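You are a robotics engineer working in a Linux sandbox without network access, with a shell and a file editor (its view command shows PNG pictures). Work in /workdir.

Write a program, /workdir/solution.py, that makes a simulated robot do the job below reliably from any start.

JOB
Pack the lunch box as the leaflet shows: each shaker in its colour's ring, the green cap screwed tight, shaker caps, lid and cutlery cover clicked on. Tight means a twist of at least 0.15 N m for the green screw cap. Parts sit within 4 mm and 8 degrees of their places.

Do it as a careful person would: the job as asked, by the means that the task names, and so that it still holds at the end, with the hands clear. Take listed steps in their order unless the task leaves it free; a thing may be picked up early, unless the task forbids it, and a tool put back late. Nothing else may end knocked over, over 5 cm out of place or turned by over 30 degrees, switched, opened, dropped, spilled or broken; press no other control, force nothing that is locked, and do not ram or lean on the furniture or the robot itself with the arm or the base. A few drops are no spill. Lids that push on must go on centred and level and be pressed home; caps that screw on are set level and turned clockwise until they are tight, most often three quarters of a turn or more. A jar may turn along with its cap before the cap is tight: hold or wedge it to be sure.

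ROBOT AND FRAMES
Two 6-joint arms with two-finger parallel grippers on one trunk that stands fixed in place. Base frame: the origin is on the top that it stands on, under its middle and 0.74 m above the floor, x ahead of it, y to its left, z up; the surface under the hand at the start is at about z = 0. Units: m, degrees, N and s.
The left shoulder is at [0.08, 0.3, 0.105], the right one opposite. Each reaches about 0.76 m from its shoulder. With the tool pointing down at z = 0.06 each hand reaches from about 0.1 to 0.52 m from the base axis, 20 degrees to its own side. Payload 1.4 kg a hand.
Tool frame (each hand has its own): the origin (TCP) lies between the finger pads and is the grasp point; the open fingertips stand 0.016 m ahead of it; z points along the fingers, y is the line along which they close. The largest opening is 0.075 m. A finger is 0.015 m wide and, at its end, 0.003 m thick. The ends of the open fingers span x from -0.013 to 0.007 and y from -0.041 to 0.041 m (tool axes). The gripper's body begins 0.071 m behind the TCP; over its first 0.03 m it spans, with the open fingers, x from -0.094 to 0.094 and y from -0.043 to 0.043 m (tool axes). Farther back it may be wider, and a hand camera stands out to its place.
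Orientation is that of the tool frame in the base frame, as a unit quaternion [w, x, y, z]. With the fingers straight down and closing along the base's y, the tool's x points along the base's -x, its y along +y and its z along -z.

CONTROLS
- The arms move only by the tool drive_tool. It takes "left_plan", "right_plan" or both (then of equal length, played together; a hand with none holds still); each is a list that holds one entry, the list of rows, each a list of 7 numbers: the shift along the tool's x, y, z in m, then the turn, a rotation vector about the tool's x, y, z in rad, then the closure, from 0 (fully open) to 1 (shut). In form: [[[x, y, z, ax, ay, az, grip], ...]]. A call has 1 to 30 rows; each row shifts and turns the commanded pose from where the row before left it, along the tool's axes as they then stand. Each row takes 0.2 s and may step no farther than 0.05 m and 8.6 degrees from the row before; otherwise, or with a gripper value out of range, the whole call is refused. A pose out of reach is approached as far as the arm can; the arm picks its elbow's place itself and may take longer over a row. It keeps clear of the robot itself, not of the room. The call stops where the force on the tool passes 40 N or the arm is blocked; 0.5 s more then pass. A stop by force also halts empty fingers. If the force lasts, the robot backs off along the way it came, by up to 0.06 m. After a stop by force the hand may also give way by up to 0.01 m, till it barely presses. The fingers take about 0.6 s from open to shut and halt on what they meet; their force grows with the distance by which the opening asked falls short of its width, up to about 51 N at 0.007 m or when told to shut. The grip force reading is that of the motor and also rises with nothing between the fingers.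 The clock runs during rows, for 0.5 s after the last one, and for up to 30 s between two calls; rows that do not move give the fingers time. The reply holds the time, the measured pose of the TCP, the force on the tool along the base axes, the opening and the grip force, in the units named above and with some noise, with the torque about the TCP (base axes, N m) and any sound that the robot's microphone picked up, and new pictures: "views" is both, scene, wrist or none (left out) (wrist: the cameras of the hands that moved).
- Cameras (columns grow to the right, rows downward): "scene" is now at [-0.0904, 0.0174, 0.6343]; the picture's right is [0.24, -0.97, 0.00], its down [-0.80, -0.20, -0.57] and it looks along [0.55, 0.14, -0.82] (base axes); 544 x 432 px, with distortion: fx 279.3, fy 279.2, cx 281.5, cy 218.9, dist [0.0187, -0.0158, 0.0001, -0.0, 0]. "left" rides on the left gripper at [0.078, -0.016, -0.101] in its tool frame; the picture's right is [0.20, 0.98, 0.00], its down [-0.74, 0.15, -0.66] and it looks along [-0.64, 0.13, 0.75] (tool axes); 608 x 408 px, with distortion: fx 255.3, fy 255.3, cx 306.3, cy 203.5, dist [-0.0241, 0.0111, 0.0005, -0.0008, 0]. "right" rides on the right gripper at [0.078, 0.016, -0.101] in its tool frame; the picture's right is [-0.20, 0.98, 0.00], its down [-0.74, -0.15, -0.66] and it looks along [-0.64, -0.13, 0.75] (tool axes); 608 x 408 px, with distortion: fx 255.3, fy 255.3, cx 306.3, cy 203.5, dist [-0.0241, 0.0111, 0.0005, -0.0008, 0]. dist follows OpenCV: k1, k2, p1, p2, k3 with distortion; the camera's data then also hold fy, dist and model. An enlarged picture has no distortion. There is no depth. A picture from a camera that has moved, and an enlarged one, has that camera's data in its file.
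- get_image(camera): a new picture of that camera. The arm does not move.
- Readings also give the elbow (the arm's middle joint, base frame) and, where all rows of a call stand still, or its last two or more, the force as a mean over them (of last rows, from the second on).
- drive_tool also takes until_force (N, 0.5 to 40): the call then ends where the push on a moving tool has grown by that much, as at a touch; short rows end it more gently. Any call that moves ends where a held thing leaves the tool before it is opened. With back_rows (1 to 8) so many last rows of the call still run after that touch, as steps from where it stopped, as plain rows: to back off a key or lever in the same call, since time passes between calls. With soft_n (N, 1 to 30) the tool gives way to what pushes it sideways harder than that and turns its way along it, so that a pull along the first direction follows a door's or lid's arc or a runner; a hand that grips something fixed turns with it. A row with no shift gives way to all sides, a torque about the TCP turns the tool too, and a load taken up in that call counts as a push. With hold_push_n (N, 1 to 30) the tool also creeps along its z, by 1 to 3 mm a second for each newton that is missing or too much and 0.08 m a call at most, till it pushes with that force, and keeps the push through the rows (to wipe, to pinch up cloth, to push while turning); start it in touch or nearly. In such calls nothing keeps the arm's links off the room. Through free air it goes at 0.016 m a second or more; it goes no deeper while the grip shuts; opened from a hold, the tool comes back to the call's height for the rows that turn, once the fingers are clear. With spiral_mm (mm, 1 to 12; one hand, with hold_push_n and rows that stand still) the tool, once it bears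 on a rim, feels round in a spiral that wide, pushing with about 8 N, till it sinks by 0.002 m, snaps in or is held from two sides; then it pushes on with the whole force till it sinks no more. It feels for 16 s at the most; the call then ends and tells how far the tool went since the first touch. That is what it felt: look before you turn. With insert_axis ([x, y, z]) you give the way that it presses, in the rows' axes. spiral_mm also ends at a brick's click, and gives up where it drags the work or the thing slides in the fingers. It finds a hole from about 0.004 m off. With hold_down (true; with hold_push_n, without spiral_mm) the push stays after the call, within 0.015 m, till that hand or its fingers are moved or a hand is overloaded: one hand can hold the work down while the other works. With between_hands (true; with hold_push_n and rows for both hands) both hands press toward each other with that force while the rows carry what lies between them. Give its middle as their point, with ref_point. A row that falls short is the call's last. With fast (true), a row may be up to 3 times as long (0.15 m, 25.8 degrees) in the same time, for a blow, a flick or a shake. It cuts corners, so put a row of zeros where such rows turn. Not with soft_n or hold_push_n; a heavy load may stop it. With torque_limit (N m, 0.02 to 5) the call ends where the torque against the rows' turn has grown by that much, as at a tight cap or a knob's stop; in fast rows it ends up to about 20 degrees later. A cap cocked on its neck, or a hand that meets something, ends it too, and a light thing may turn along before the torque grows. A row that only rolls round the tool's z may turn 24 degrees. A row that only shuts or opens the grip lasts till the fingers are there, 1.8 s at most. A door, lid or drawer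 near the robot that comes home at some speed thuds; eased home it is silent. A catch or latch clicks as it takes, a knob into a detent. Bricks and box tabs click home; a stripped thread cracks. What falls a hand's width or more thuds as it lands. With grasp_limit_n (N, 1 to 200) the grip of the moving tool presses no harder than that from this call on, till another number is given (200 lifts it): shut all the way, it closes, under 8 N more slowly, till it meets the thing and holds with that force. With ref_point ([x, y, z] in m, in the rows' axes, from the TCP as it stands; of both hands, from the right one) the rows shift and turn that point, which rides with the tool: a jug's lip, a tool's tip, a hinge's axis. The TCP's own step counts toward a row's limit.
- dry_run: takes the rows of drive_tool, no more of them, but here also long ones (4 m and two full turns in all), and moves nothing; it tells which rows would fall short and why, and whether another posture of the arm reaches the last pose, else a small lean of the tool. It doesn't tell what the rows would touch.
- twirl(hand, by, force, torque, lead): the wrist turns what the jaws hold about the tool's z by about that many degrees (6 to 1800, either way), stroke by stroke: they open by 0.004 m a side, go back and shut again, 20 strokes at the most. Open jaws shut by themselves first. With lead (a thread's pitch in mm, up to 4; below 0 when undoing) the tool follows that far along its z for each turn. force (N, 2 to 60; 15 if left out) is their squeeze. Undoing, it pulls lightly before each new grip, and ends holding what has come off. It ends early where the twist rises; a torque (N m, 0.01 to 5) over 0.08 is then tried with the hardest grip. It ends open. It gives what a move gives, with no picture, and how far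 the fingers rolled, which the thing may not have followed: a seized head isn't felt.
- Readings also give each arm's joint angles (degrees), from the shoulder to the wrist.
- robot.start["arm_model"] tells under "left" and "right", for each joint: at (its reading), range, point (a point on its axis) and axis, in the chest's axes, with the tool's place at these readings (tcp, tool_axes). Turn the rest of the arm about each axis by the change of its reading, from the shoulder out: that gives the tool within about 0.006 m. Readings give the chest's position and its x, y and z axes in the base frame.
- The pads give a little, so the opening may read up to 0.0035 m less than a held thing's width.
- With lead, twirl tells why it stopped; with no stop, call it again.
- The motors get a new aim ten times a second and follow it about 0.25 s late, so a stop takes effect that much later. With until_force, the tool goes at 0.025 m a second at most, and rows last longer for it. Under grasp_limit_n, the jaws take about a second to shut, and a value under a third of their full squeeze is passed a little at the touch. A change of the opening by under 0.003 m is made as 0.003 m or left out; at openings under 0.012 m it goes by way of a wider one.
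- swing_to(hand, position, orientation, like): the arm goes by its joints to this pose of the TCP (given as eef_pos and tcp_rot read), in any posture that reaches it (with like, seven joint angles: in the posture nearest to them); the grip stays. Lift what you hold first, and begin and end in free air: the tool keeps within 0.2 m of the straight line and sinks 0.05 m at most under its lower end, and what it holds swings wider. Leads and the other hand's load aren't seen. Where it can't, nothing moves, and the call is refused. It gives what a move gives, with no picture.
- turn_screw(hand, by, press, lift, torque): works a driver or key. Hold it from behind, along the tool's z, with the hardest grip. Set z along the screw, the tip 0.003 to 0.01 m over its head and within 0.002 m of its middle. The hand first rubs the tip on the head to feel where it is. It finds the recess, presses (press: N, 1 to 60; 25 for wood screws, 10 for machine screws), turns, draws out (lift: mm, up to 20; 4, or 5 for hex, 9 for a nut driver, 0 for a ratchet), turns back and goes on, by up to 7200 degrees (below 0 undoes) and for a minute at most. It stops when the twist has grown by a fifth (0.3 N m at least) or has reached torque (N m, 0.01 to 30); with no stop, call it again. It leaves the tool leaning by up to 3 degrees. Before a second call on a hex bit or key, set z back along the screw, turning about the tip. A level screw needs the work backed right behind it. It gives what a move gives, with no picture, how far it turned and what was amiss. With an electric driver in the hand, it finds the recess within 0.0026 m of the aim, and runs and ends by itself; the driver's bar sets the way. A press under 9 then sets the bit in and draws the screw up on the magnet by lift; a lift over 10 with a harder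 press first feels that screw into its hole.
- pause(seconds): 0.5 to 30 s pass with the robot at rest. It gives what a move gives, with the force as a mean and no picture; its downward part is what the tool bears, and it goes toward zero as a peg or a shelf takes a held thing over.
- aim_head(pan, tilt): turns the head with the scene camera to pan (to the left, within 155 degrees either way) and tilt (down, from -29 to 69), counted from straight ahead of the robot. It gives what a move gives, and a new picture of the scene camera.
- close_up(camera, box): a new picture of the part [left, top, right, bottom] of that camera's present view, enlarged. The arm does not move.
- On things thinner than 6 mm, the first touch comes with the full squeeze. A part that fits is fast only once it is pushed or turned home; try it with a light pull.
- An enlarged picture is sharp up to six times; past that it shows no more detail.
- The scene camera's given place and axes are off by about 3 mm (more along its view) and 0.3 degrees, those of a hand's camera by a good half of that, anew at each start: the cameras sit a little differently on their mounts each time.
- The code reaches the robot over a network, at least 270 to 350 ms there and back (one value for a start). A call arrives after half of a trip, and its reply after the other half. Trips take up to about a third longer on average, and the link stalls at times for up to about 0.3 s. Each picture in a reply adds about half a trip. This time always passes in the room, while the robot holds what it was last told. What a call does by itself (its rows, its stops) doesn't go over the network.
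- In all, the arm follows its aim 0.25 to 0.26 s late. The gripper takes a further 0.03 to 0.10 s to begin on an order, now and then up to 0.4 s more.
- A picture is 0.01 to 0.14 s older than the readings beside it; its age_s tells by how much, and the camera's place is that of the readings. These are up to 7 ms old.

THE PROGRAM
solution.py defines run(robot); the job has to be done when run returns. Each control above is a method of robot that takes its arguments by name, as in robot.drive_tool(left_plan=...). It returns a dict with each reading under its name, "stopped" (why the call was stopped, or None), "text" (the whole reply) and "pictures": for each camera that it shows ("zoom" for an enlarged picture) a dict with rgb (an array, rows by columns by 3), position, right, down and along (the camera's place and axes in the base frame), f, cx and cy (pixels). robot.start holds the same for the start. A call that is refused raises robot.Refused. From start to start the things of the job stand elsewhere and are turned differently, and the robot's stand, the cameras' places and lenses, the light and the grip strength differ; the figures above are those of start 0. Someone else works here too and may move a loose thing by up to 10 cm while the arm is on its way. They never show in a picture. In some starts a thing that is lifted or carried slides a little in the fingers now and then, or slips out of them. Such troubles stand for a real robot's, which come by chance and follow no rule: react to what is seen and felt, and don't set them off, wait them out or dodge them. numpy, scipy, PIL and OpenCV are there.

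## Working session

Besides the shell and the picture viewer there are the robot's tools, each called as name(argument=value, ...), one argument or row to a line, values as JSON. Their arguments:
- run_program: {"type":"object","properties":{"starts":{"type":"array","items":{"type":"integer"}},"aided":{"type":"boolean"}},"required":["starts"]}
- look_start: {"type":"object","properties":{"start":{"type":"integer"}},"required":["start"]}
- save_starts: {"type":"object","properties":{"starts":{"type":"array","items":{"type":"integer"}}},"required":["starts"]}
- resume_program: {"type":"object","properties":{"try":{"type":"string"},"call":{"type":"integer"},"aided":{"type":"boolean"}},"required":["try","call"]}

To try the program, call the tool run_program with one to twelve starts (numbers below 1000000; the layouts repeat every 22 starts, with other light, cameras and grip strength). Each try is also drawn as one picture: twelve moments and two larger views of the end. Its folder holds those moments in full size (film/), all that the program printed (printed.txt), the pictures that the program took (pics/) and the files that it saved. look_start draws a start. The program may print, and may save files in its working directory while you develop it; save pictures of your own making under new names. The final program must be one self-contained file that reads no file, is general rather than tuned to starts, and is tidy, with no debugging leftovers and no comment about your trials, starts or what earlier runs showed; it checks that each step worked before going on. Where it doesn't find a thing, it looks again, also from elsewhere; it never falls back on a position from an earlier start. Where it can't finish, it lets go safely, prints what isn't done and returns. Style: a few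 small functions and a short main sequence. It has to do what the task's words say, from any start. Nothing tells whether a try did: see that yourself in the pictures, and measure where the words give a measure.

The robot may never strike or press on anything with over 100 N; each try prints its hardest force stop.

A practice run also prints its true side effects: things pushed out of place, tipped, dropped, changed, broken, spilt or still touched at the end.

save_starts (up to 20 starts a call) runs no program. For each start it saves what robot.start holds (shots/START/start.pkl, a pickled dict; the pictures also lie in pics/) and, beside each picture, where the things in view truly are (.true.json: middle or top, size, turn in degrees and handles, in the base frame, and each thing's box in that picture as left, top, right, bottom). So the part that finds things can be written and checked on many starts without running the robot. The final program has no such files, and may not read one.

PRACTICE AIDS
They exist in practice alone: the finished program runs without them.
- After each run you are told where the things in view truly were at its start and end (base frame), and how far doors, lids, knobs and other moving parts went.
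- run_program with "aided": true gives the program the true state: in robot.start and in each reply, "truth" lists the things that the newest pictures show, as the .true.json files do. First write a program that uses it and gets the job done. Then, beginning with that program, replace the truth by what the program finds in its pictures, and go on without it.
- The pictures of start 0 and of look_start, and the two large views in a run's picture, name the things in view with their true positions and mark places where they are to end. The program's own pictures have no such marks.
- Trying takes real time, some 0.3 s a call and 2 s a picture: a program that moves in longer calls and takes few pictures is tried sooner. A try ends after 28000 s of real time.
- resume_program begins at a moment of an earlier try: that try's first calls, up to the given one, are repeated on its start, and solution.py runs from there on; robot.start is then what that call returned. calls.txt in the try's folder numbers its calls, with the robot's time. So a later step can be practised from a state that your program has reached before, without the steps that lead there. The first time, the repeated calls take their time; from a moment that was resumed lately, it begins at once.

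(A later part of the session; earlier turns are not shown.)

```bash
cd /workdir; cat src/h_scene.py src/i_route.py src/j_calibrate.py
```

```text
# ---------------------------------------------------------------- the scene

class Part:
    """A thing in the room. It rides on its carrier, a part or an arm, if it has one."""

    def __init__(self, name, kind, carrier=None, offset=None):
        self.name, self.kind, self.carrier, self.offset = name, kind, carrier, offset
        self.doubt, self.failures = 7.0, []

    @property
    def known(self):
        return self.offset is not None and (not isinstance(self.carrier, Part) or self.carrier.known)

    @property
    def pose(self):
        return self.offset if self.carrier is None else self.carrier.pose @ self.offset

    @property
    def body(self):
        return self.kind.solids, self.pose

    def put(self, at, carrier=None):
        self.carrier, self.offset = carrier, at if carrier is None else inv(carrier.pose) @ at

    def like(self, at):
        """Of the poses that look the same as this one, the one nearest to the part's present heading."""
        off = heading(at[:, 0]) - heading(self.pose[:, 0])
        return at @ turn(z=(wrapped(off, self.kind.period) if self.kind.period else 0) - off)

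    def covers(self, point):
        local = carried(inv(self.pose), point)
        return any((solid.planes[0] @ np.r_[local, 1]).max() < 4 for solid in self.kind.solids)


class Scene:
    """The robot and what it knows of the things round it."""

    def __init__(self, robot):
        self.robot = robot
        self.arms = [Arm(robot, hand) for hand in SIDE]
        self.parts = {name: Part(name, kind) for name, kind in THINGS.items()}

    def __getitem__(self, name):
        return self.parts[name]

    def bodies(self, *but):
        return [part.body for part in self.parts.values() if part.known and part not in but]


def pick_out(scene, part, views, around=(250, 0), radius=1000):
    """Where some pictures show a part lying, apart from look-alikes that are known; None if they don't."""
    colour = part.kind.solids[0].colour
    rivals = [other for other in scene.parts.values() if other is not part and other.known and other.kind.solids[0].colour == colour]
    for merit, at in search(views, part.kind, part.kind.foot, np.array(around), radius, min(len(rivals), 2) + 1):
        if merit > part.kind.merit and not any(rival.covers(at[:3, 3] + (0, 0, 6)) for rival in rivals):
            return at


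def head_views(scene, pans):
    """Enlarged pictures of the table from the head, turned to these pans."""
    views = []
    for pan in pans:
        whole = View(scene.robot.aim_head(pan=pan, tilt=58)['pictures']['scene'])
        for down in (-0.24, 0.24):
            box = np.tile(whole.centre, 2) + whole.focal[0] * np.array([-0.35, down - 0.28, 0.35, down + 0.28])
            views.append(View(scene.robot.close_up(camera='scene', box=[int(edge) for edge in box])['pictures']['zoom']))
    return views


def survey(scene, parts):
    """Looks the table over for these parts."""
    views = head_views(scene, (70, 42, 14, -14, -42, -70))
    screens = [body for arm in scene.arms for body in arm.bodies()]
    for part in parts:
        for view in views:
            view.screens = screens + ([scene['leaflet'].body] if part.name != 'leaflet' and scene['leaflet'].known else [])
        if part.name == 'rack':
            for _, at in search(views, RACKED, 0, np.zeros(2), 1200)[:1]:
                part.put(at)
                scene['long divider'].put(at @ shift(0, 22, 6))
                scene['short divider'].put(at @ shift(0, -22, 6))
        elif part.name == 'rest':
            if scene['fork'].known:
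                part.put(level(scene['fork'].pose, 0) @ shift(y=26.5))
        elif 'divider' not in part.name or not part.known:
            part.offset, part.carrier, part.doubt = pick_out(scene, part, views), None, 7.0
# ---------------------------------------------------------------- ways for the arms

TUCKED = np.array([-75, -15, 75, 75, 90, 0.0])
PARKED = np.array([-145, 50, 30, 80, 90, 0.0])


def held_by(scene, arm):
    return next((part for part in scene.parts.values() if part.carrier is arm), None)


def other_arm(scene, arm):
    return scene.arms[1 - scene.arms.index(arm)]


def slack(joints):
    """How far joint angles are from the ends of their ranges."""
    return np.minimum(joints - LOWEST, HIGHEST - joints).min(-1)


def ease(arm, tool):
    """How far a pose of the tool is from all limits of the arm, in about degrees."""
    joints = arm.solve(tool)
    spare = slack(joints)
    if spare < 0 or any(abs(joints - refused).max() < 8 for refused in arm.refused):
        return min(spare, -1)
    return min(spare, crowding(arm.hand, tool) / 2 + 3)


def room(scene, tools, points, margins, *but):
    """For each of some poses: how far points that ride with it keep from everything but the parts named."""
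    tools = np.array(tools)
    placed = points @ tools[:, :3, :3].transpose(0, 2, 1) + tools[:, None, :3, 3]
    return clearance(placed, margins, scene.bodies(*but) + [(STAND, np.eye(4))])


def outfit(scene, arm):
    """Points all over a hand and its load, and how far to keep things from each."""
    points, margins = hand_points(arm.hand, arm.opening)
    held = held_by(scene, arm)
    load = carried(held.offset, held.kind.hem) if held else np.zeros((0, 3))
    return np.r_[points, load], np.r_[margins, np.zeros(len(load))]


def leeway(scene, arm, path):
    """How much more room than it needs the hand and its load have along a path of joint angles."""
    legs = [np.linspace(start, end, int(abs(end - start).max() / 3) + 2) for start, end in zip(path, path[1:])]
    tools = np.array([arm.tool(joints) for joints in np.concatenate(legs)])
    gaps = np.minimum(room(scene, tools, *outfit(scene, arm), held_by(scene, arm)), [crowding(arm.hand, tool) + 15 for tool in tools])
    gone = np.r_[0, norm(np.diff(tools[:, :3, 3], axis=0), axis=1).cumsum()]
    needed = np.minimum(np.minimum(gaps[0] + 0.1 * gone, gaps[-1] + 0.1 * (gone[-1] - gone)), 18) - 2
    return (gaps - needed).min()


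def raised(arm, joints, height, radius):
    """A posture like this one, with the tool at least so high and at most so far out."""
    tool = arm.tool(joints)
    out = tool[:2, 3] - foot(arm.hand)[:2]
    inward = out * min(radius / norm(out) - 1, 0)
    return np.clip(arm.solve(shift(*inward, max(height - tool[2, 3], 0)) @ tool), LOWEST + 2, HIGHEST - 2)


def route(scene, arm, joints):
    """A clear path to a posture, without its end."""
    ends, tried = (arm.goal, joints), []
    for height in (0, 110, 140, 180, 230):
        for radius in (np.inf, 330):
            first, last = ([raised(arm, end, height, out) for out in (np.inf, radius)] for end in ends)
            vias = first + last[::-1]
            tried.append((leeway(scene, arm, [ends[0], *vias, ends[1]]), vias))
            if tried[-1][0] >= 0:
                return vias
    spare, vias = max(tried, key=lambda item: item[0])
    if spare < -10:
        raise Trouble(f'there is no clear way for the {arm.hand} arm')
    return vias


def stow(scene, arm, posture=TUCKED):
    """Takes an arm out of the way."""
    if abs(arm.goal - posture).max() > 5:
        near, far = (np.r_[max(joints[0], -130), TUCKED[1:]] for joints in (arm.goal, posture))
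        arm.follow([*route(scene, arm, near), near, far, posture])


def travel(scene, arm, tool, within=np.inf):
    """Takes an arm's tool to a pose in free air."""
    stow(scene, other_arm(scene, arm))
    if arm.goal[0] < PARKED[0] + 5:
        stow(scene, arm)
    joints = arm.solve(tool)
    if slack(joints) < -1:
        raise Trouble(f'the {arm.hand} arm cannot reach that far')
    arm.land(tool, within, route(scene, arm, joints) if abs(joints - arm.goal).max() > 3 else ())
# ---------------------------------------------------------------- calibrating the arms

def in_sight(view, part, within=420):
    """Whether a view shows a part's middle from near by."""
    way = part.pose[:3, 3] + (0, 0, part.kind.height / 2) - view.eye
    hidden = cast(view.screens, view.eye, way[None] / norm(way))[0][0] < norm(way)
    return norm(way) < within and view.inside(view.pixels(view.eye + way), 15) and not hidden


def viewpoints(scene, arm, landmarks, count):
    """Some tool poses, as unlike as can be, that are well clear of everything and have many landmarks in sight."""
    chance = np.random.default_rng(0)
    places = np.array([part.pose[:3, 3] for part in landmarks])
    worth = np.array([3 if part.kind.radius > 60 else 1 for part in landmarks])
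    points, margins = hand_points(arm.hand, WIDEST)
    found = []
    for joints in chance.uniform((-80, -10, 15, 35, 65, -100), (110, 70, 135, 85, 115, 100), (3000, 6)):
        tool = arm.tool(joints)
        local = carried(inv(tool @ arm.mount), places)
        seen = (abs(local[:, :2]) < local[:, 2:] * (1.0, 0.65)).all(1) & (norm(local, axis=1) < 380)
        if 95 < tool[2, 3] < 170 and lean(tool @ DOWN) < 40 and tool[0, 3] > 100 and seen.sum() > 1 and crowding(arm.hand, tool) > 30:
            found.append((seen @ worth, joints, tool))
    gaps = room(scene, [tool for _, _, tool in found], points, margins + 20)
    found = [item for item, gap in zip(found, gaps) if gap > 19]
    chosen = [max(found, key=lambda item: item[0])]
    while len(chosen) < count:
        chosen.append(max(found, key=lambda item: min(item[0], 5) * min(norm((item[1] - other[1]) / (2, 1, 1.5, 1.5, 1, 3)) for other in chosen)))
    return [tool for _, _, tool in sorted(chosen, key=lambda item: item[1][0])]


def marks(view, part, at):
    """The points of a part that its fit pins down in a view, and their pixels: the middle, or the ends of a big one."""
    points = part.kind.solids[0].middle[None]
    if part.kind.radius > 60:
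        points = Outline(view, part.kind.solids, at, most=100).points
        points = points[np.unique((points[:, :2] @ [[1, 1, -1, -1], [1, -1, 1, -1]]).argmax(0))] if len(points) else points
    return [(view, part, point, pixel) for point, pixel in zip(points, view.pixels(carried(at, points)))]


def adjust(arm, sightings):
    """Finds the arm's errors and the landmarks' places that best explain the sightings. Gives the typical miss."""
    views, parts = (list(dict.fromkeys(item[k] for item in sightings)) for k in (0, 1))
    of_view, of_part = ([among.index(item[k]) for item in sightings] for k, among in enumerate((views, parts)))
    points = np.array([part.pose[:3, :3] @ point for _, part, point, _ in sightings])
    places = np.array([part.pose[:3, 3] for part in parts])
    slopes = np.array([(pixel - view.centre) / view.focal for view, _, _, pixel in sightings])
    spread = np.r_[ERROR_SPREAD, np.ravel([(part.doubt, part.doubt, 3 if part.kind.soft else 0.2, 2) for part in parts])]

    @lru_cache
    def cameras(errors):
        return inv([arm.camera(view.joints, np.array(errors)) for view in views])[of_view]

    def misses(scaled):
        errors, moves = np.split(scaled * spread, [len(ERROR_SPREAD)])
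        moves = moves.reshape(-1, 4)
        turned = Rotation.from_euler('z', moves[of_part, 3], degrees=True).apply(points)
        placed = np.c_[turned + (places + moves[:, :3])[of_part], np.ones(len(points))]
        local = np.einsum('nij,nj->ni', cameras(tuple(USUAL_ERRORS + errors)), placed)
        return np.r_[(local[:, :2] / local[:, 2:3] - slopes).ravel() / 0.0025, scaled]

    scaled = np.zeros(len(spread))
    for tolerance in (12, 2):
        scaled = least_squares(misses, scaled, loss='cauchy', f_scale=tolerance, max_nfev=15).x
    errors, moves = np.split(scaled * spread, [len(ERROR_SPREAD)])
    arm.errors = USUAL_ERRORS + errors
    for view in views:
        arm.place(view)
    return {part: shift(*move[:3]) @ part.pose @ turn(z=move[3]) for part, move in zip(parts, moves.reshape(-1, 4))}, np.median(abs(misses(scaled)[:2 * len(points)]))


def calibrate(scene, arm):
    """Looks at the things from many sides, and finds the errors of the arm that make all the pictures agree."""
    landmarks = [part for part in scene.parts.values() if part.known and part.kind.holds and 'divider' not in part.name]
    views = []
    for tool in viewpoints(scene, arm, landmarks, 12):
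        travel(scene, arm, tool)
        views.append(arm.look())
    pairs = [(view, part) for view in views for part in landmarks if in_sight(view, part)]
    found = [(view, part, pick_out(scene, part, [view], part.pose[:2, 3], 45)) for view, part in pairs]
    poses, miss = adjust(arm, [mark for view, part, at in found if at is not None for mark in marks(view, part, part.like(at))])
    for span in (6, 2.5):
        sightings = []
        for view, part in pairs:
            loose = (span, span, span, 1, 1, 1) if part.kind.radius > 60 else (span, span, 1, 0, 0, 2)
            fit = Fit([view], part.kind.solids, poses.get(part, part.pose), loose, span, scene.bodies(part), most=250)
            if fit.score > 0.55:
                sightings += marks(view, part, fit.pose)
        poses, miss = adjust(arm, sightings)
        print(arm.hand, len(sightings), round(miss, 2), arm.errors.round(2))
    for part, at in poses.items():
        part.put(at)
        part.doubt = 1.5
```

```bash
cd /workdir; cat src/k_plan.py src/l_moves.py src/m_job.py
```

```text
# ---------------------------------------------------------------- choosing how to hold things

Hold = namedtuple('Hold', 'arm grasp width tilt')
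STROKE = 30


def holds(scene, kind):
    """The ways to hold a kind of thing. `grasp` is the tool's pose in the thing's frame."""
    depth = min(kind.height - kind.tips, 16) / 2
    for tilt in (0, 12, -12, 24, -24, 35, -35, 45, -45, -55):
        axes = turn(y=-tilt) @ DOWN
        pad, *tips = carried(axes, [(1 - depth / 2, 0, 16 - depth), (7, 0, 16), (-5, 0, 16)])
        for angle, along, across, width in kind.holds:
            grasp = turn(z=angle) @ shift(along - pad[0], across, kind.tips - min(tip[2] for tip in tips)) @ axes
            yield from (Hold(arm, grasp, width, tilt) for arm in scene.arms)


def headroom(scene, part, at):
    """How far a part has to rise from a pose to be clear over all that is near."""
    near = [other for other in scene.parts.values() if other is not part and other.known and other.kind is not LEAFLET
            and apart(other.pose, at) < other.kind.radius + part.kind.radius + 20]
    return max([other.pose[2, 3] + other.kind.height + 10 - at[2, 3] for other in near] + [part.kind.height - part.kind.tips + 18, 30])


def stance(scene, part, at, hold):
    """Of the tool poses for a hold on a part at a pose, the best: its cost, the pose, and the room round the hand."""
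    rise = headroom(scene, part, at)
    strokes = (-STROKE, STROKE) if part.kind is GREEN_CAP and at[2, 3] > 20 else ()
    options = []
    for spin in np.arange(0, 360, part.kind.period or 15):
        tool = at @ turn(z=spin) @ hold.grasp
        if ease(hold.arm, tool) > 1:
            tools = [shift(z=up) @ tool for up in (0, 8, 20, rise)] + [at @ turn(z=spin + by) @ hold.grasp for by in strokes]
            spare = min(ease(hold.arm, each) for each in (tool, *tools[3:]))
            if spare > 1:
                options.append((max(2 - spare / 5, 0) ** 2 + (hold.arm.solve(tool)[5] / 150) ** 2, tools))
    if not options:
        return np.inf, None, 0
    costs, tools = (np.array(column) for column in zip(*options))
    gaps = room(scene, np.concatenate(tools), *hand_points(hold.arm.hand, hold.width + 5), part).reshape(len(tools), -1).min(1)
    costs += np.maximum(8 - gaps, 0) ** 2 / 6 + np.maximum(-gaps, 0) * 10
    return costs.min(), tools[costs.argmin(), 0], gaps[costs.argmin()]


def rated(scene, part, at, options):
    """Pairs of cost and hold, with the cost of a stance at a pose added; the best first."""
    options = [(cost + stance(scene, part, at, hold)[0], hold) for cost, hold in options]
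    return sorted((option for option in options if option[0] < 100), key=lambda option: option[0])


def free_spots(scene, part):
    """The poses on the table in front of the robot where a part would lie well clear of all others."""
    spots = np.array([pose((x, y, 0), (0, 0, angle)) for x in range(120, 500, 20) for y in range(-300, 620, 20)
                      for angle in np.arange(0, part.kind.period or 1, 30)])
    outline = part.kind.hem[:len(part.kind.hem) // 2]
    points = np.concatenate([outline * (share, share, 0) + (0, 0, 13) for share in (1, 0.65, 0.25)])
    gaps = [room(scene, batch, points, np.full(len(points), 16), part) for batch in np.array_split(spots, len(spots) // 100)]
    return spots[np.concatenate(gaps) > 0]


def stretch(arm, points, least, most):
    """How far some points lie nearer to an arm or farther from it than is handy."""
    distance = norm(points[..., :2] - foot(arm.hand)[:2], axis=-1)
    return np.maximum(least - distance, 0) + np.maximum(distance - most, 0)


def plan(scene, part, target):
    """How to take a part to a target: the hold, and the spot where it first has to be put down for another, if any."""
    options = [((hold.tilt / 15) ** 2 + 5 * part.failures.count((hold.arm.hand, hold.tilt)), hold) for hold in holds(scene, part.kind)]
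    takes, gives = (rated(scene, part, at, options) for at in (level(part.pose), target))
    if not takes or not gives:
        raise Trouble(f'no hand can get at the {part.name}' + ("'s place" if takes else ''))
    best = [(cost, hold, None) for cost, hold in rated(scene, part, target, takes)[:1]] or [(np.inf, None, None)]
    if best[0][0] > takes[0][0] + gives[0][0] + 8:
        spots = free_spots(scene, part)
        awkward = sum(stretch(each[0][1].arm, spots[:, :3, 3], 250, 370) for each in (takes, gives))
        for spot in spots[np.argsort(awkward + 0.05 * norm(spots[:, :2, 3] - target[:2, 3], axis=1))[:60:4]]:
            first, second = (rated(scene, part, spot, each[:4]) for each in (takes, gives))
            if first and second:
                best.append((first[0][0] + second[0][0] + 8, first[0][1], spot))
    cost, hold, spot = min(best, key=lambda option: option[0])
    print('plan', part.name, round(cost, 1), hold and (hold.arm.hand, hold.tilt), None if spot is None else twist(spot)[[0, 1, 5]].round(), round(takes[0][0], 1), round(gives[0][0], 1))
    if hold is None:
        raise Trouble(f'there is no way to bring the {part.name} to its place')
    return hold, spot
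# ---------------------------------------------------------------- keeping track of things

def refit(scene, part, view, loose, span, pivot=None, most=500):
    return Fit([view], part.kind.solids, part.pose, loose, span, scene.bodies(part), pivot, most)


def locate(scene, part, view):
    """Finds a part that stands by itself in a hand's picture: where it was, or else round about."""
    big, soft = part.kind.radius > 70, part.kind.soft
    height, tilt = 3 if soft else 1.5 if big else 0.3, 4 if part.kind is FRITTATA else 0.3 if big else 0
    expected, spread, most = part.pose, 2 * part.doubt, 1500 if big else 500
    rest = (height, tilt, tilt, 3 if part.kind.period else 0)
    fit = refit(scene, part, view, (spread, spread, *rest), 2 + spread, most=most)
    if fit.score < 0.65:
        at = pick_out(scene, part, [view], expected[:2, 3], 140)
        print('  search', part.name, round(fit.score, 2), fit.count, None if at is None else twist(inv(expected) @ part.like(at)).round(1))
        if at is None:
            part.offset = None
            raise Trouble(f'the {part.name} is not where it was')
        part.put(part.like(at))
        fit = refit(scene, part, view, (3, 3, *rest), 4, most=most)
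    print('  locate', part.name, round(fit.score, 2), fit.count, twist(inv(expected) @ fit.pose).round(1))
    part.put(fit.pose)
    part.doubt = 1.5
    return apart(part.pose, expected) < 15


def locate_base(scene, base, view):
    """Finds the thing that a part is to go on, and the box under it. Tells whether it was where it was expected."""
    if base.carrier is None:
        return locate(scene, base, view)
    if base.kind is LID:
        box, lid = base.carrier, Part(base.name, LID, None, base.pose)
        scene.parts['lid'] = lid
        try:
            stayed = locate(scene, lid, view)
        finally:
            scene.parts['lid'] = base
        box.put(lid.pose @ inv(base.offset))
        return stayed
    stayed = locate(scene, base.carrier, view)
    fit = refit(scene, base, view, (0.5, 0.5, 0.3, 0, 0, 0), 2)
    print('  base', base.name, round(fit.score, 2), fit.count, twist(inv(base.pose) @ fit.pose).round(1))
    base.put(fit.pose, base.carrier)
    return stayed


def check_hold(scene, part):
    """Finds how a part lies in the fingers."""
    arm = part.carrier
    view = arm.look(carried(part.pose, part.kind.hem) if part.kind.radius < 70 else None)
    loose = (0, 0.8, 0, 0.5, 0, 0.5) if part.kind.thin else (2.5, 0.8, 0, 0, 0, 0) if part.kind is TOMATO else (2.5, 0.8, 2.5, 1, 2, 1)
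    fit = refit(scene, part, view, loose, 5, arm.pose)
    scene.robot.keep(view, part, fit)
    print('  in hand', part.name, round(fit.score, 2), fit.count, twist(inv(arm.pose) @ fit.pose @ inv(part.offset)).round(1))
    part.put(fit.pose, arm)


def blur(scene, arm, part, tool):
    """How loosely a picture taken with the tool at this pose would pin a part down."""
    view, held = copy(arm.frame), held_by(scene, arm)
    view.pose = tool @ arm.mount
    view.screens = hand_bodies(tool, arm.opening) + ([(held.kind.solids, tool @ held.offset)] if held else [])
    outline = Outline(view, part.kind.solids[:1], part.pose, most=150)
    if outline.coloured.sum() < 10:
        return np.inf
    slope = outline.misses(part.pose)[1][outline.coloured]
    doubt = np.diag(inv(slope.T @ slope + np.diag([0.1, 0.1, 1, 5, 5, 1])))
    return np.sqrt(doubt[0] + doubt[1] + doubt[5] * np.radians(part.kind.radius) ** 2)


def look_at(scene, arm, part, above, aside=False):
    """A picture of a part from above it, or from the best pose aside where it would be hidden or seen edge on."""
    middle, options = level(above), []
    for spin, x, y in product((0, 40, -40, 80, -80), (0, -50), (0, 70, -70, 150, -150)) if aside else ():
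        tool = middle @ pose((0, 0, 15), (0, 0, spin)) @ shift(x, y) @ inv(middle) @ above
        if ease(arm, tool) > 3 and room(scene, [tool], *outfit(scene, arm), held_by(scene, arm))[0] > 10:
            options.append((blur(scene, arm, part, tool) + abs(spin) / 1000 + np.hypot(x, y) / 1500, tool, (spin, x, y)))
    if options: print('  side view', min(options, key=lambda option: option[0])[::2], options[0][::2])
    travel(scene, arm, min(options, key=lambda option: option[0])[1] if options else above)
    return arm.look()


# ---------------------------------------------------------------- picking up and putting down

def approach(scene, part, hold):
    """Brings the open hand over a part, following it if it has been moved. Gives the tool's pose for the grip."""
    arm = hold.arm
    arm.closure = 1 - min(hold.width + 30, WIDEST) / WIDEST
    seen = False
    for _ in range(4):
        cost, tool, gap = stance(scene, part, level(part.pose), hold)
        if cost > 100:
            break
        above = shift(z=headroom(scene, part, part.pose)) @ tool
        if seen:
            arm.grip(hold.width + 5 + np.clip(gap - 1, 1, 10))
            travel(scene, arm, above, 1.5)
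            return tool
        view = look_at(scene, arm, part, above, part.kind.thin)
        seen = locate(scene, part, view) if part.carrier is None else locate_base(scene, part, view)
    raise Trouble(f'the {part.name} has moved out of reach')


def fetch(scene, part, hold):
    """Picks a part up and lifts it clear."""
    arm, tool = hold.arm, approach(scene, part, hold)
    above = shift(z=headroom(scene, part, part.pose)) @ tool
    arm.slide(shift(z=4) @ tool)
    arm.settle(tool)
    arm.grip(0, part.kind.force)
    print('  grasp', part.name, twist(inv(tool) @ arm.pose).round(1), 'opening', arm.opening, hold.width)
    if not -4.5 < arm.opening - hold.width < 2.5 or arm.opening < 1.2:
        arm.grip(hold.width + 15)
        arm.slide(above)
        raise Trouble(f'the fingers missed the {part.name}')
    miss = inv(arm.pose) @ tool
    part.carrier, part.offset = arm, shift(miss[0, 3], 0, miss[2, 3]) @ inv(hold.grasp)
    arm.slide(above)


def aim_at(scene, part, hold, step):
    """Carries a part over its place and measures both. Gives the part's target, turned as suits the hand."""
    arm, base = hold.arm, scene[step.base]
    for _ in range(3):
        cost, tool, _ = stance(scene, part, base.pose @ step.offset, hold)
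        if cost > 100:
            break
        offset = inv(base.pose) @ tool @ inv(hold.grasp)
        above = shift(z=headroom(scene, part, base.pose @ offset)) @ tool
        view = look_at(scene, arm, base, above, part.kind is LID)
        check_hold(scene, part)
        if locate_base(scene, base, view):
            return base.pose @ offset
    raise Trouble(f'the place of the {part.name} has moved out of reach')


def way_in(kind):
    """The poses, from its target, that a part goes through. A divider dips one end in and draws the box home by it."""
    if not kind.thin:
        return [shift(z=6)]
    dip = np.degrees(5 / kind.radius)
    return [pose((x, 0, z), (0, share * dip, 0)) for x, z, share in ((-3, 48, 1), (-3, 38.5, 1), (2.5, 38.5, 1), (2, 30, 1), (1, 20, 0.3), (0, 6, 0))]


def insert(scene, part, hold, step):
    """Lowers a held part into its place, and tries a little beside it where it catches on a rim."""
    arm = hold.arm
    for nudge in ((0, 0), (0, 0), (2, 0), (-2, 0), (0, 2), (0, -2)):
        target = aim_at(scene, part, hold, step) @ shift(*nudge)
        tools = [target @ offset @ inv(part.offset) for offset in (*way_in(part.kind), shift())]
        above = shift(z=max(target[2, 3] + headroom(scene, part, target) - (tools[0] @ part.offset)[2, 3], 0)) @ tools[0]
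        travel(scene, arm, above, 0.8)
        for tool in tools[:-1]:
            arm.slide(tool, 3)
            print('    at', twist(inv(target) @ part.pose).round(1))
        arm.settle(tools[-1])
        if step.finish != 'rest':
            arm.press(5)
        print('  down', twist(inv(target) @ part.pose).round(1))
        if part.pose[2, 3] - target[2, 3] < (4 if step.finish in ('rest', 'seat') else 7):
            return target
        arm.relax()
        arm.slide(above)
    raise Trouble(f'the {part.name} does not go into its place')


def click(arm, part, target):
    """Presses a part home, harder and harder, till it clicks."""
    for force in (10, 16, 22, 28, 33):
        arm.heard = ''
        arm.press(force)
        print('  press', force, twist(inv(target) @ part.pose).round(1))
        if 'click' in arm.heard:
            return


def screw(arm, part, hold, target):
    """Screws a cap on in short strokes, pressing so that its pot stays put, till the wrist lags by the twist of a tight cap."""
    grasp = inv(level(part.pose)) @ arm.pose
    for stroke in range(10):
        arm.press(20)
        for angle in np.arange(STROKE if stroke else 0, -STROKE - 1, -6)[1:]:
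            arm.slide(target @ turn(z=angle) @ grasp, 3)
            lag = twist(arm.pose @ inv(arm.tool(arm.goal)))[5]
            print('   turn', stroke, angle, round(lag, 2), twist(inv(target) @ part.pose).round(1), arm.robot.last[arm.hand + '_moment'], arm.robot.last[arm.hand + '_contact_force'])
            if lag > 2.2:
                return
        arm.relax()
        arm.grip(hold.width + 7, part.kind.force)
        arm.slide(target @ turn(z=STROKE) @ grasp, 6)
        arm.grip(0, part.kind.force)


def let_go(scene, part, hold, carrier=None):
    """Opens the fingers a little and draws them up."""
    arm = hold.arm
    arm.relax()
    part.put(part.pose, carrier)
    arm.grip(hold.width + 5, part.kind.force)
    arm.slide(shift(z=headroom(scene, part, part.pose)) @ arm.tool(arm.goal))


def set_down(scene, part, hold, spot):
    """Puts a held part on the table."""
    arm = hold.arm
    spot = stance(scene, part, spot, hold)[1] @ inv(hold.grasp)
    travel(scene, arm, shift(z=headroom(scene, part, spot)) @ spot @ inv(part.offset))
    check_hold(scene, part)
    arm.slide(shift(z=5) @ spot @ inv(part.offset))
    arm.settle(spot @ inv(part.offset))
    let_go(scene, part, hold)
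    part.put(level(part.pose, 0))
    part.doubt = 3


def verify(scene, part, hold, step):
    """Looks whether a part that has been let go sits in its place."""
    arm, base = hold.arm, scene[step.base]
    view = look_at(scene, arm, part, arm.tool(arm.goal), part.kind.thin)
    part.put(part.like(base.pose @ step.offset), base)
    locate_base(scene, base if part.kind is not LID else part, view)
    fit = refit(scene, part, view, (2, 2, 1.5, 1, 1, 3 if part.kind.period else 0), 5)
    off = twist(inv(part.pose) @ fit.pose)
    print('  verify', part.name, round(fit.score, 2), fit.count, off.round(1))
    part.put(fit.pose if step.finish == 'rest' else part.pose @ shift(*np.clip(off[:2], -0.7, 0.7)) if part.kind.period == 0 else part.pose, base)


def pack(scene, step):
    part, base = scene[step.part], scene[step.base]
    for _ in range(3):
        hold, spot = plan(scene, part, base.pose @ step.offset)
        fetch(scene, part, hold)
        if spot is None:
            break
        set_down(scene, part, hold, spot)
    target = insert(scene, part, hold, step)
    if step.finish == 'click':
        click(hold.arm, part, target)
    elif step.finish == 'screw':
        screw(hold.arm, part, hold, target)
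    let_go(scene, part, hold, base)
    verify(scene, part, hold, step)
# ---------------------------------------------------------------- the job

# What goes where, in the leaflet's order: the part, its base, its pose on the base, and how it is made fast.
Step = namedtuple('Step', 'part base offset finish')
STEPS = [
    Step('long divider', 'box', shift(z=FLOOR), 'seat'),
    Step('short divider', 'box', pose((0, 0, FLOOR), (0, 0, 90)), 'seat'),
    Step('frittata 1', 'box', shift(-81.5, -ROW, FLOOR), 'rest'),
    Step('frittata 2', 'box', shift(-30.5, -ROW, FLOOR), 'rest'),
    Step('ice pack', 'box', shift(-55.75, ROW, FLOOR), 'rest'),
    *(Step(f'tomato {k + 1}', 'box', shift(x, -ROW, FLOOR), 'rest') for k, x in enumerate(SEATS_X)),
    Step('pepper shaker', 'box', shift(PEPPER_X, ROW, FLOOR), 'seat'),
    Step('salt shaker', 'box', shift(SALT_X, ROW, FLOOR), 'seat'),
    Step('pot', 'box', shift(POT_X, ROW, FLOOR), 'seat'),
    Step('black cap', 'pepper shaker', shift(z=35.5), 'click'),
    Step('white cap', 'salt shaker', shift(z=35.5), 'click'),
    Step('green cap', 'pot', shift(z=34), 'screw'),
    Step('lid', 'box', shift(z=35.5), 'click'),
    Step('spoon', 'lid', shift(0, 13.3, 25), 'rest'),
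    Step('fork', 'lid', shift(0, -13.3, 25), 'rest'),
    Step('cover', 'lid', shift(z=33.5), 'click'),
]
```

```bash
cd /workdir; cat solution.py dev/harness.py dev/lib.py dev/brief.py dev/calls.py dev/mont.py; cat tmp/f2.py; ls runs; nproc; free -g
```

```text
import sys; sys.path.insert(0,'/workdir/dev')
from harness import *
@main
def run(R):
    scene=R.scene=Scene(R)
    for arm in scene.arms: stow(scene,arm,PARKED)
    survey(scene,scene.parts.values())
    for arm in scene.arms: calibrate(scene,arm)
    save(scene,'calibrated')
    for step in STEPS[8:]:
        log('---',step.part,'#',R.n)
        if not scene[step.part].known or not scene[step.base].known or (step.base!='box' and scene[step.base].carrier is None): continue
        for attempt in range(2):
            try: pack(scene,step); break
            except Trouble as e:
                log('TROUBLE',e)
                for a in scene.arms:
                    p=held_by(scene,a)
                    if p:
                        a.grip(75); p.put(level(p.pose,0)); p.doubt=7
                if not scene[step.part].known: break
        log('  TRUE',inbox(R,scene[step.part])); save(scene,step.part)
"""Development wrapper: logs calls, saves fit overlays, pickles the scene at checkpoints."""
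import sys,traceback,types
sys.path.insert(0,'/workdir/dev')
import lib
from lib import *
G=lib.__dict__
LOG=open('log.txt','w',buffering=1)
def log(*a): print(*a,file=LOG)
KNOWN={'time','chest position','chest axes','head pan, tilt',''}
class Rec:
    def __init__(s,robot): s.r=robot; s.Refused=robot.Refused; s.start=robot.start; s.n=0; s.truth={}; s.log=[]; s.t=0; s.kept=[]; s.lags=[]; s.see(robot.start)
    scene=None
    def keep(s,view,part,fit):
        v=copy(view); v.__dict__={k:x for k,x in v.__dict__.items() if k not in('smooth','tint','screens')}; v._likeness={}
        s.kept.append(dict(n=s.n,view=v,name=part.name,guess=fit.guess,pose=fit.pose,tool=part.carrier.pose,hand=part.carrier.hand,parts={n:p.pose for n,p in s.scene.parts.items() if p.known},truth=dict(s.fresh)))
    def see(s,r):
        seen={}
        for t in r.get('truth') or []: seen.setdefault(t['name'],[]).append(t)
        s.truth.update(seen); s.fresh=seen
    def __getattr__(s,n):
        if n.startswith('__'): raise AttributeError(n)
        def f(**k):
            s.n+=1
            r=getattr(s.r,n)(**k); s.see(r); s.last=r; s.t=r.get('time',s.t)
            s.log.append((s.n,n,{a:b for a,b in k.items()},{a:b for a,b in r.items() if a not in('pictures',)}))
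            if n=='drive_tool' and s.scene:
                for a in s.scene.arms:
                    if a.hand+'_plan' in k: s.lags.append((s.n,a.hand,a.joints.copy(),joints_for(a.hand,reading(r,a.hand)),a.aim.copy(),a.goal.copy(),a.sense.copy(),0,a.push,len(k[a.hand+'_plan'][0])))
            if r.get('stopped'): log('#%d STOP'%s.n,r['stopped'])
            t=r.get('text','')
            for l in t.split('\n'):
                if l.split(':')[0] not in KNOWN and not l.startswith(('left_','right_','left joints','right joints')) and n in('drive_tool','swing_to'): log('#%d'%s.n,l[:200])
            return r
        return f
TRUE={'box':'lunch box','lid':'lunch box lid','cover':'cutlery cover','frittata':'frittata square','tomato':'orange tomato','pot':'dressing pot','green cap':'green screw cap','white cap':'white shaker cap','black cap':'black shaker cap','spoon':'travel spoon','fork':'travel fork'}
def true_of(R,part):
    n=part.name.rstrip(' 123'); T=[truth_pose(t) for t in R.truth.get(TRUE.get(n,n),[])]
    return min(T,key=lambda t:norm(t[:3,3]-part.pose[:3,3])) if T and part.known else None
def err(R,part,at=None):
    t=true_of(R,part); at=part.pose if at is None else at
    if t is None: return None
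    return np.r_[at[:3,3]-t[:3,3],wrapped(heading(at[:,0])-heading(t[:,0]),part.kind.period) if part.kind.period else 0].round(1)
def save(scene,name):
    ix={id(a):a.hand for a in scene.arms}; ix.update({id(p):p.name for p in scene.parts.values()})
    d=dict(n=scene.robot.n,origin=getattr(scene,'origin',os.getcwd()),arms=[{k:v for k,v in a.__dict__.items() if k not in('robot','frame')} for a in scene.arms],
      parts={n:dict({k:v for k,v in p.__dict__.items() if k not in('kind','carrier')},carrier=ix.get(id(p.carrier))) for n,p in scene.parts.items()})
    pickle.dump(d,open('ck_%s.pkl'%name.replace(' ','_'),'wb')); log('== checkpoint',name,'call',scene.robot.n,'t',scene.robot.t,'cpu %.0f'%time.process_time())
def load(R,f):
    d=pickle.load(open(f,'rb')); scene=Scene.__new__(Scene); scene.robot=R; scene.arms=[]; scene.origin=d.get('origin',os.path.dirname(f))
    for a in d['arms']:
        arm=Arm.__new__(Arm); arm.__dict__.update(push=0,refused=[],heard=''); arm.__dict__.update(a); arm.robot=R; scene.arms.append(arm)
        if 'frame' not in a: arm.frame=View(load_pic(scene.origin+'/pics/000_%s.png'%arm.hand))
        else: arm.frame=a['frame']
    scene.parts={n:Part(n,G['THINGS'][n]) for n in d['parts']}
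    ix={a.hand:a for a in scene.arms}; ix.update(scene.parts)
    for n,p in d['parts'].items(): scene.parts[n].__dict__.update(p,carrier=ix.get(p['carrier']))
    if R is not None: R.n=d['n']; R.scene=scene
    return scene
def main(fn):
    def run(robot):
        R=Rec(robot); G['print']=log
        try: fn(R)
        except Exception: traceback.print_exc(file=LOG); print(traceback.format_exc()[-600:])
        pickle.dump(R.log,open('log.pkl','wb')); pickle.dump(R.lags,open('lags.pkl','wb')); pickle.dump([dict(k,view=k['view'].__dict__) for k in R.kept],open('kept.pkl','wb')); print('calls',R.n,'t',R.t,'cpu %.0f'%time.process_time())
    return run
# ---- overlays of every fit made through refit
_refit=G['refit']; os.makedirs('fits',exist_ok=True)
def refit(scene,part,view,*a,**k):
    f=_refit(scene,part,view,*a,**k)
    if scene.robot is not None and getattr(f,'outlines',None):
        im=cv2.resize(view.rgb,None,fx=2,fy=2,interpolation=cv2.INTER_CUBIC); o=f.outlines[0]; P=view.pixels(carried(f.pose,o.points))*2+.5
        for p,c in zip(P,o.coloured): cv2.circle(im,(int(p[0]*16),int(p[1]*16)),14,(255,0,255) if c else (255,255,0),-1,cv2.LINE_AA,4)
        lo=np.maximum(P.min(0)-60,0).astype(int); hi=(P.max(0)+60).astype(int)
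        refit.n+=1; cv2.imwrite('fits/%03d_%d_%s.jpg'%(scene.robot.n,refit.n%10,part.name.replace(' ','_')),im[lo[1]:hi[1],lo[0]:hi[0],::-1])
    return f
refit.n=0; G['refit']=refit
def inbox(R,part,base='lunch box'):
    n=part.name.rstrip(' 123'); T=R.truth.get(TRUE.get(n,n),[]); b=R.truth.get(base)
    if not T or not b or not part.known: return None
    t=min(T,key=lambda t:norm(truth_pose(t)[:3,3]-part.pose[:3,3]))
    return '%s tilt %s top %.0f%s'%(twist(inv(truth_pose(b[0]))@truth_pose(t))[[0,1,2,5]].round(1),t['tilt'],1000*t['foot_top_z'][1],'' if t['name'] in R.fresh and base in R.fresh else ' stale')
import glob,os
os.environ.setdefault('OMP_NUM_THREADS','1'); os.environ.setdefault('OPENBLAS_NUM_THREADS','1')
for _f in sorted(glob.glob('/workdir/src/*.py')): exec(compile(open(_f).read(),_f,'exec'))
import pickle,time,json
from mont import mont,plot
np.set_printoptions(precision=2,suppress=True,linewidth=170)
def draw(view,items,s=2,crop=None):
    im=cv2.resize(view.rgb,None,fx=s,fy=s,interpolation=cv2.INTER_CUBIC); allp=[]
    for k,(solids,at) in enumerate(items):
        o=Outline(view,solids,at,[it for j,it in enumerate(items) if j!=k],most=900)
        for p,c in zip(view.pixels(carried(at,o.points)),o.coloured):
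            cv2.circle(im,(int((p[0]*s+(s-1)/2)*16),int((p[1]*s+(s-1)/2)*16)),14,(255,0,255) if c else (255,255,0),-1,cv2.LINE_AA,4); allp.append(p*s)
    if crop and allp:
        lo=np.maximum(np.min(allp,0)-crop,0).astype(int); hi=(np.max(allp,0)+crop).astype(int); im=im[lo[1]:hi[1],lo[0]:hi[0]]
    return im
def truth_pose(t): return pose(np.r_[1000*np.array(t['centre'][:2]),1000*t['foot_top_z'][0]],(0,0,t['yaw']))
def reading(r,h):
    q=r[h+'_tcp_rot']; return pose(1000*np.array(r[h+'_eef_pos']),Rotation.from_quat([q[1],q[2],q[3],q[0]]).as_rotvec(degrees=True))
def load_pic(f):
    p=json.load(open(f[:-4]+'.json')); p['rgb']=cv2.imread(f)[:,:,::-1].copy(); return p
def ortho(views,z=10,x=(-150,750),y=(-650,1000),s=2):
    X,Y=np.meshgrid(np.arange(x[1],x[0],-s),np.arange(y[1],y[0],-s),indexing='ij'); P=np.stack([X,Y,np.full(X.shape,z)],-1)
    out=np.zeros(X.shape+(3,),np.uint8); best=np.zeros(X.shape)
    for v in views:
        uv=v.pixels(P); w=np.minimum(uv,v.size-uv).min(-1); im=cv2.remap(v.rgb,*np.float32(uv).transpose(2,0,1),cv2.INTER_LINEAR)
        m=w>best; out[m]=im[m]; best[m]=w[m]
    return out
"""brief.py RUN [pattern]: one compact line a step."""
import sys,re,glob
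pat=sys.argv[2] if len(sys.argv)>2 else r'plan|TRUE|TROUBLE|search|^#|grasp|down|Error'
for d in sorted(glob.glob('/workdir/runs/%s*'%sys.argv[1])):
    print('=====',d.split('/')[-1]); out=''
    for l in open(d+'/log.txt'):
        l=re.sub(r'\s+',' ',l.strip()).replace('[ ','[').replace(' ]',']').replace('. ',' ').replace('.]',']').replace("'",'')
        if l.startswith('---'):
            if out: print(out)
            name=l[4:l.index('#')].strip(); out=l[4:]+':'
        elif out and re.search(pat,l): out+=' '+l.replace(' '+name,'')[:130]+';'
    print(out)
import sys; sys.path.insert(0,'/workdir/dev')
from lib import *
d,h,a,b=sys.argv[1],sys.argv[2],int(sys.argv[3]),int(sys.argv[4]); names=sys.argv[5:]
for n,name,k,r in pickle.load(open('runs/%s/log.pkl'%d,'rb')):
    if a<=n<=b and h+'_eef_pos' in r:
        T=[' '.join('%d'%round(1000*v) for v in t['centre'])+' y%d t%d'%(t['yaw'],t['tilt']) for t in r.get('truth') or [] if t['name'] in names]
        print(n,name[:5],len(k.get(h+'_plan',[[]])[0]),(1000*np.array(r[h+'_eef_pos'])).round(1),np.delete(r[h+'_joint angles'],2),r[h+'_contact_force'],r[h+'_moment'][2],round(1000*r[h+'_opening'],1),'|'.join(T))
import sys,cv2,numpy as np
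def mont(ims,out,cols=3,scale=1.0,labels=None):
    ims=[cv2.imread(i)[:,:,::-1] if isinstance(i,str) else i for i in ims]
    h=max(i.shape[0] for i in ims); w=max(i.shape[1] for i in ims)
    rows=(len(ims)+cols-1)//cols
    W=np.zeros((rows*h,cols*w,3),np.uint8)
    for k,i in enumerate(ims):
        i=np.ascontiguousarray(i).copy()
        if labels: cv2.putText(i,str(labels[k]),(4,16),0,0.55,(255,255,0),1,cv2.LINE_AA)
        W[k//cols*h:k//cols*h+i.shape[0],k%cols*w:k%cols*w+i.shape[1]]=i
    if scale!=1: W=cv2.resize(W,None,fx=scale,fy=scale,interpolation=cv2.INTER_AREA if scale<1 else cv2.INTER_CUBIC)
    cv2.imwrite(out,W[:,:,::-1])
if __name__=='__main__':
    import os
    f=sys.argv[3:]
    mont(f,'/workdir/tmp/a.png',int(sys.argv[1]),float(sys.argv[2]),[os.path.basename(x)[:-4] for x in f])
def plot(panels,out='/workdir/tmp/a.png',W=1400,H=130,xs=None):
    col=[(255,80,0),(0,0,255),(0,150,0),(150,0,150),(0,150,150),(0,0,0)]
    ims=[]
    for k,ser in enumerate(panels):
        im=np.full((H,W,3),255,np.uint8); lo=min(np.min(s) for s in ser); hi=max(np.max(s) for s in ser)+1e-9
        for s,c in zip(ser,col):
            x=np.linspace(60,W-5,len(s)) if xs is None else 60+(W-65)*(xs[k]-xs[k].min())/np.ptp(xs[k])
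            pts=np.c_[x,H-5-(H-10)*(np.asarray(s)-lo)/(hi-lo)].astype(np.int32)
            if xs is None: cv2.polylines(im,[pts],False,c,1,cv2.LINE_AA)
            else:
                for q in pts: cv2.circle(im,tuple(map(int,q)),2,c,-1)
        cv2.putText(im,'%.2f'%hi,(0,12),0,.45,(0,0,0));cv2.putText(im,'%.2f'%lo,(0,H-4),0,.45,(0,0,0)); im[-1]=0
        ims.append(im)
    cv2.imwrite(out,np.vstack(ims))
import sys,glob; sys.path.insert(0,'/workdir/tmp')
from f1 import *
V={(s,h):start_view(s,h) for s in range(20) for h in SIDE}
def model(p,opening):
    secs=((16,p[0],p[1],p[2]),(13,p[3],p[4],p[5]),(-16,p[6],p[7],p[8]))
    return [Solid('black',[(x,side*(opening/2+p[9]+y),z) for z,front,back,thick in secs for x in (front,back) for y in (0,thick)]) for side in (-1,1)]
class TipFit(Fit): pass
def fit(p,key):
    v,o=V[key]; S=model(p,o); v.screens=[([Solid('robot',block(300,300,-90,-8))],np.eye(4))] if 0 else hand_bodies(shift(z=-22),o)
    v.screens=[]
    f=Fit([v],S,np.eye(4),(2,2,2.5,0,0,0),5,most=300); out=f.outlines[0]; off,st=out.search(4); now=out.misses(f.pose)[0]
    w=st*np.exp(-.5*((off-now[:,None])/1)**2); j=w.argmax(1); r=(off-now[:,None])[np.arange(len(j)),j]; ok=w.max(1)>.1
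    return f,np.mean(np.where(ok,np.minimum(abs(r),1),1)[out.coloured])
p=np.array([6,-4,2,7,-8,3,7,-37,7.5,0.])
keys=list(V)[:]
def cost(p):
    F=[fit(p,k) for k in keys]; return np.mean([c for f,c in F])+.01*norm(np.mean([f.pose[:3,3] for f,c in F],0))**2
c=cost(p); print(c)
for s in (.8,.4,.2):
    for i in range(len(p)):
        for sg in (1,-1):
            while True:
                q=p.copy(); q[i]+=sg*s; cq=cost(q)
                if cq<c-1e-3: p,c=q,cq
                else: break
    print(p,c)
T={k:fit(p,k) for k in V}
for h in SIDE:
    A=np.array([T[s,h][0].pose[:3,3] for s in range(20)]); print(h,A.mean(0),A.std(0),min(T[s,h][0].score for s in range(20)))
for s in (0,1,18,7):
    for h in SIDE: print(s,h,'camera offset in camera axes',(V[s,h][0].pose[:3,:3].T@-T[s,h][0].pose[:3,3]).round(1))
ims=[]
for k in list(V)[:6]:
    v,o=V[k]; im=draw(v,[(model(p,o),T[k][0].pose)],4,30); ims.append(np.uint8(255*(im/255.)**.6))
mont(ims,'/workdir/tmp/a.png',2,0.8)
002_start1
003_start0
004_start0
005_start0
006_start0
007_start0
007_start4
007_start8
008_start1
008_start12
008_start13
008_start14
008_start16
008_start18
008_start2
008_start3
008_start5
008_start6
008_start7
008_start9
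009_start0
009_start4
009_start8
010_start8
011_start8
012_start0
012_start1
012_start16
012_start2
012_start4
013_start1
014_start1
014_start5
014_start9
015_start1
015_start5
016_start9
017_start9
018_start1
018_start18
018_start7
018_start9
019_start0
019_start1
019_start18
019_start7
2
               total        used        free      shared  buff/cache   available
Mem:               3           0           3           0           0           3
Swap:              0           0           0
```

```bash
cd /workdir; ls; ls tmp | head -150; ls shots; ls runs/019_start0 | head -40; cat tmp/plan.py; cat tmp/f1.py
```

```text
dev
pics
runs
shots
solution.py
src
start0
tmp
a.png
an1.py
an2.py
b.png
boxpose.npy
c1.py
c6.png
c9.png
c_parts_param.py
cal.pkl
f1.py
f2.py
f3.py
fits
g1.py
g2.py
g3.py
g4.py
k1.py
k2.py
k3.py
k4.py
k5.py
kin0.py
l1.py
l1.txt
l2.py
l3.py
l4.py
l5.py
lag1.py
lag2.py
lag3.py
lag4.py
lag5.py
lag6.py
lag7.py
lagD.pkl
layout1.pkl
layout12.pkl
layout13.pkl
layout14.pkl
layout16.pkl
layout18.pkl
layout2.pkl
layout3.pkl
layout5.pkl
layout6.pkl
layout7.pkl
layout9.pkl
lf23.png
lf24.png
lf28.png
lf30.png
lf34.png
lf35.png
log.txt
m0.png
m1.png
m1.py
o1.py
p1.py
p1.txt
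p2.py
pf.py
plan.py
pred.pkl
r1.py
s1.py
s2.py
self.py
self2.py
t1.py
tints.pkl
v1.py
v2.py
v3.py
v4.py
v5.py
v6.py
v7.py
0
1
10
11
12
13
14
15
16
17
18
19
2
3
4
5
6
7
8
9
calls.txt
ck_black_cap.pkl
ck_calibrated.pkl
ck_cover.pkl
ck_fork.pkl
ck_green_cap.pkl
ck_lid.pkl
ck_pepper_shaker.pkl
ck_pot.pkl
ck_salt_shaker.pkl
ck_spoon.pkl
ck_white_cap.pkl
film
film.png
fits
kept.pkl
lags.pkl
log.pkl
log.txt
pics
printed.txt
solution.py
import sys; sys.path.insert(0,'/workdir/dev')
from lib import *
import lib
class Fake:
    def __init__(s,st): s.start=pickle.load(open('shots/%d/start.pkl'%st,'rb'))
for st in map(int,sys.argv[1:]):
    scene=Scene(Fake(st)); t=time.time()
    for n,o in pickle.load(open('tmp/layout%d.pkl'%st,'rb')).items(): scene[n].offset=o
    out=[]
    lib.print=lambda *a: out.append('%s %.0f %s%s%s'%(a[1].replace(' divider','D').replace('frittata ','F').replace('tomato ','T').replace(' shaker',''),a[2],a[3] and a[3][0][0],a[3] and a[3][1],'' if a[4] is None else '*'))
    for s in STEPS:
        p=scene[s.part]; T=scene[s.base].pose@s.offset if scene[s.base].known else None
        if T is None: continue
        if p.known:
            try: plan(scene,p,T)
            except Trouble as e: out.append('!!'+str(e))
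        p.put(T,scene[s.base])
    b=scene['box'].pose; print(st,twist(b)[[0,1,5]].round(),'%.0fs'%(time.time()-t),' | '.join(out))
import sys,glob; sys.path.insert(0,'/workdir/dev')
from lib import *
def fingers(opening):
    return [Solid('black',carried(shift(y=side*opening/2),np.vstack(finger(side)[:2]))) for side in (-1,1)]
def start_view(s,h):
    st=pickle.load(open(f'/workdir/shots/{s}/start.pkl','rb')); v=View(st['pictures'][h]); v.pose=inv(reading(st,h))@v.pose; return v,1000*st[h+'_opening']
if __name__=='__main__':
    ims=[]
    for s,h in ((0,'left'),(1,'left'),(7,'left'),(0,'right'),(1,'right'),(7,'right')):
        v,o=start_view(s,h); im=draw(v,[(fingers(o),np.eye(4))],4,30); ims.append(np.uint8(255*(im/255.)**.6)); print(twist(v.pose),o)
    mont(ims,'/workdir/tmp/a.png',2,0.8)
```

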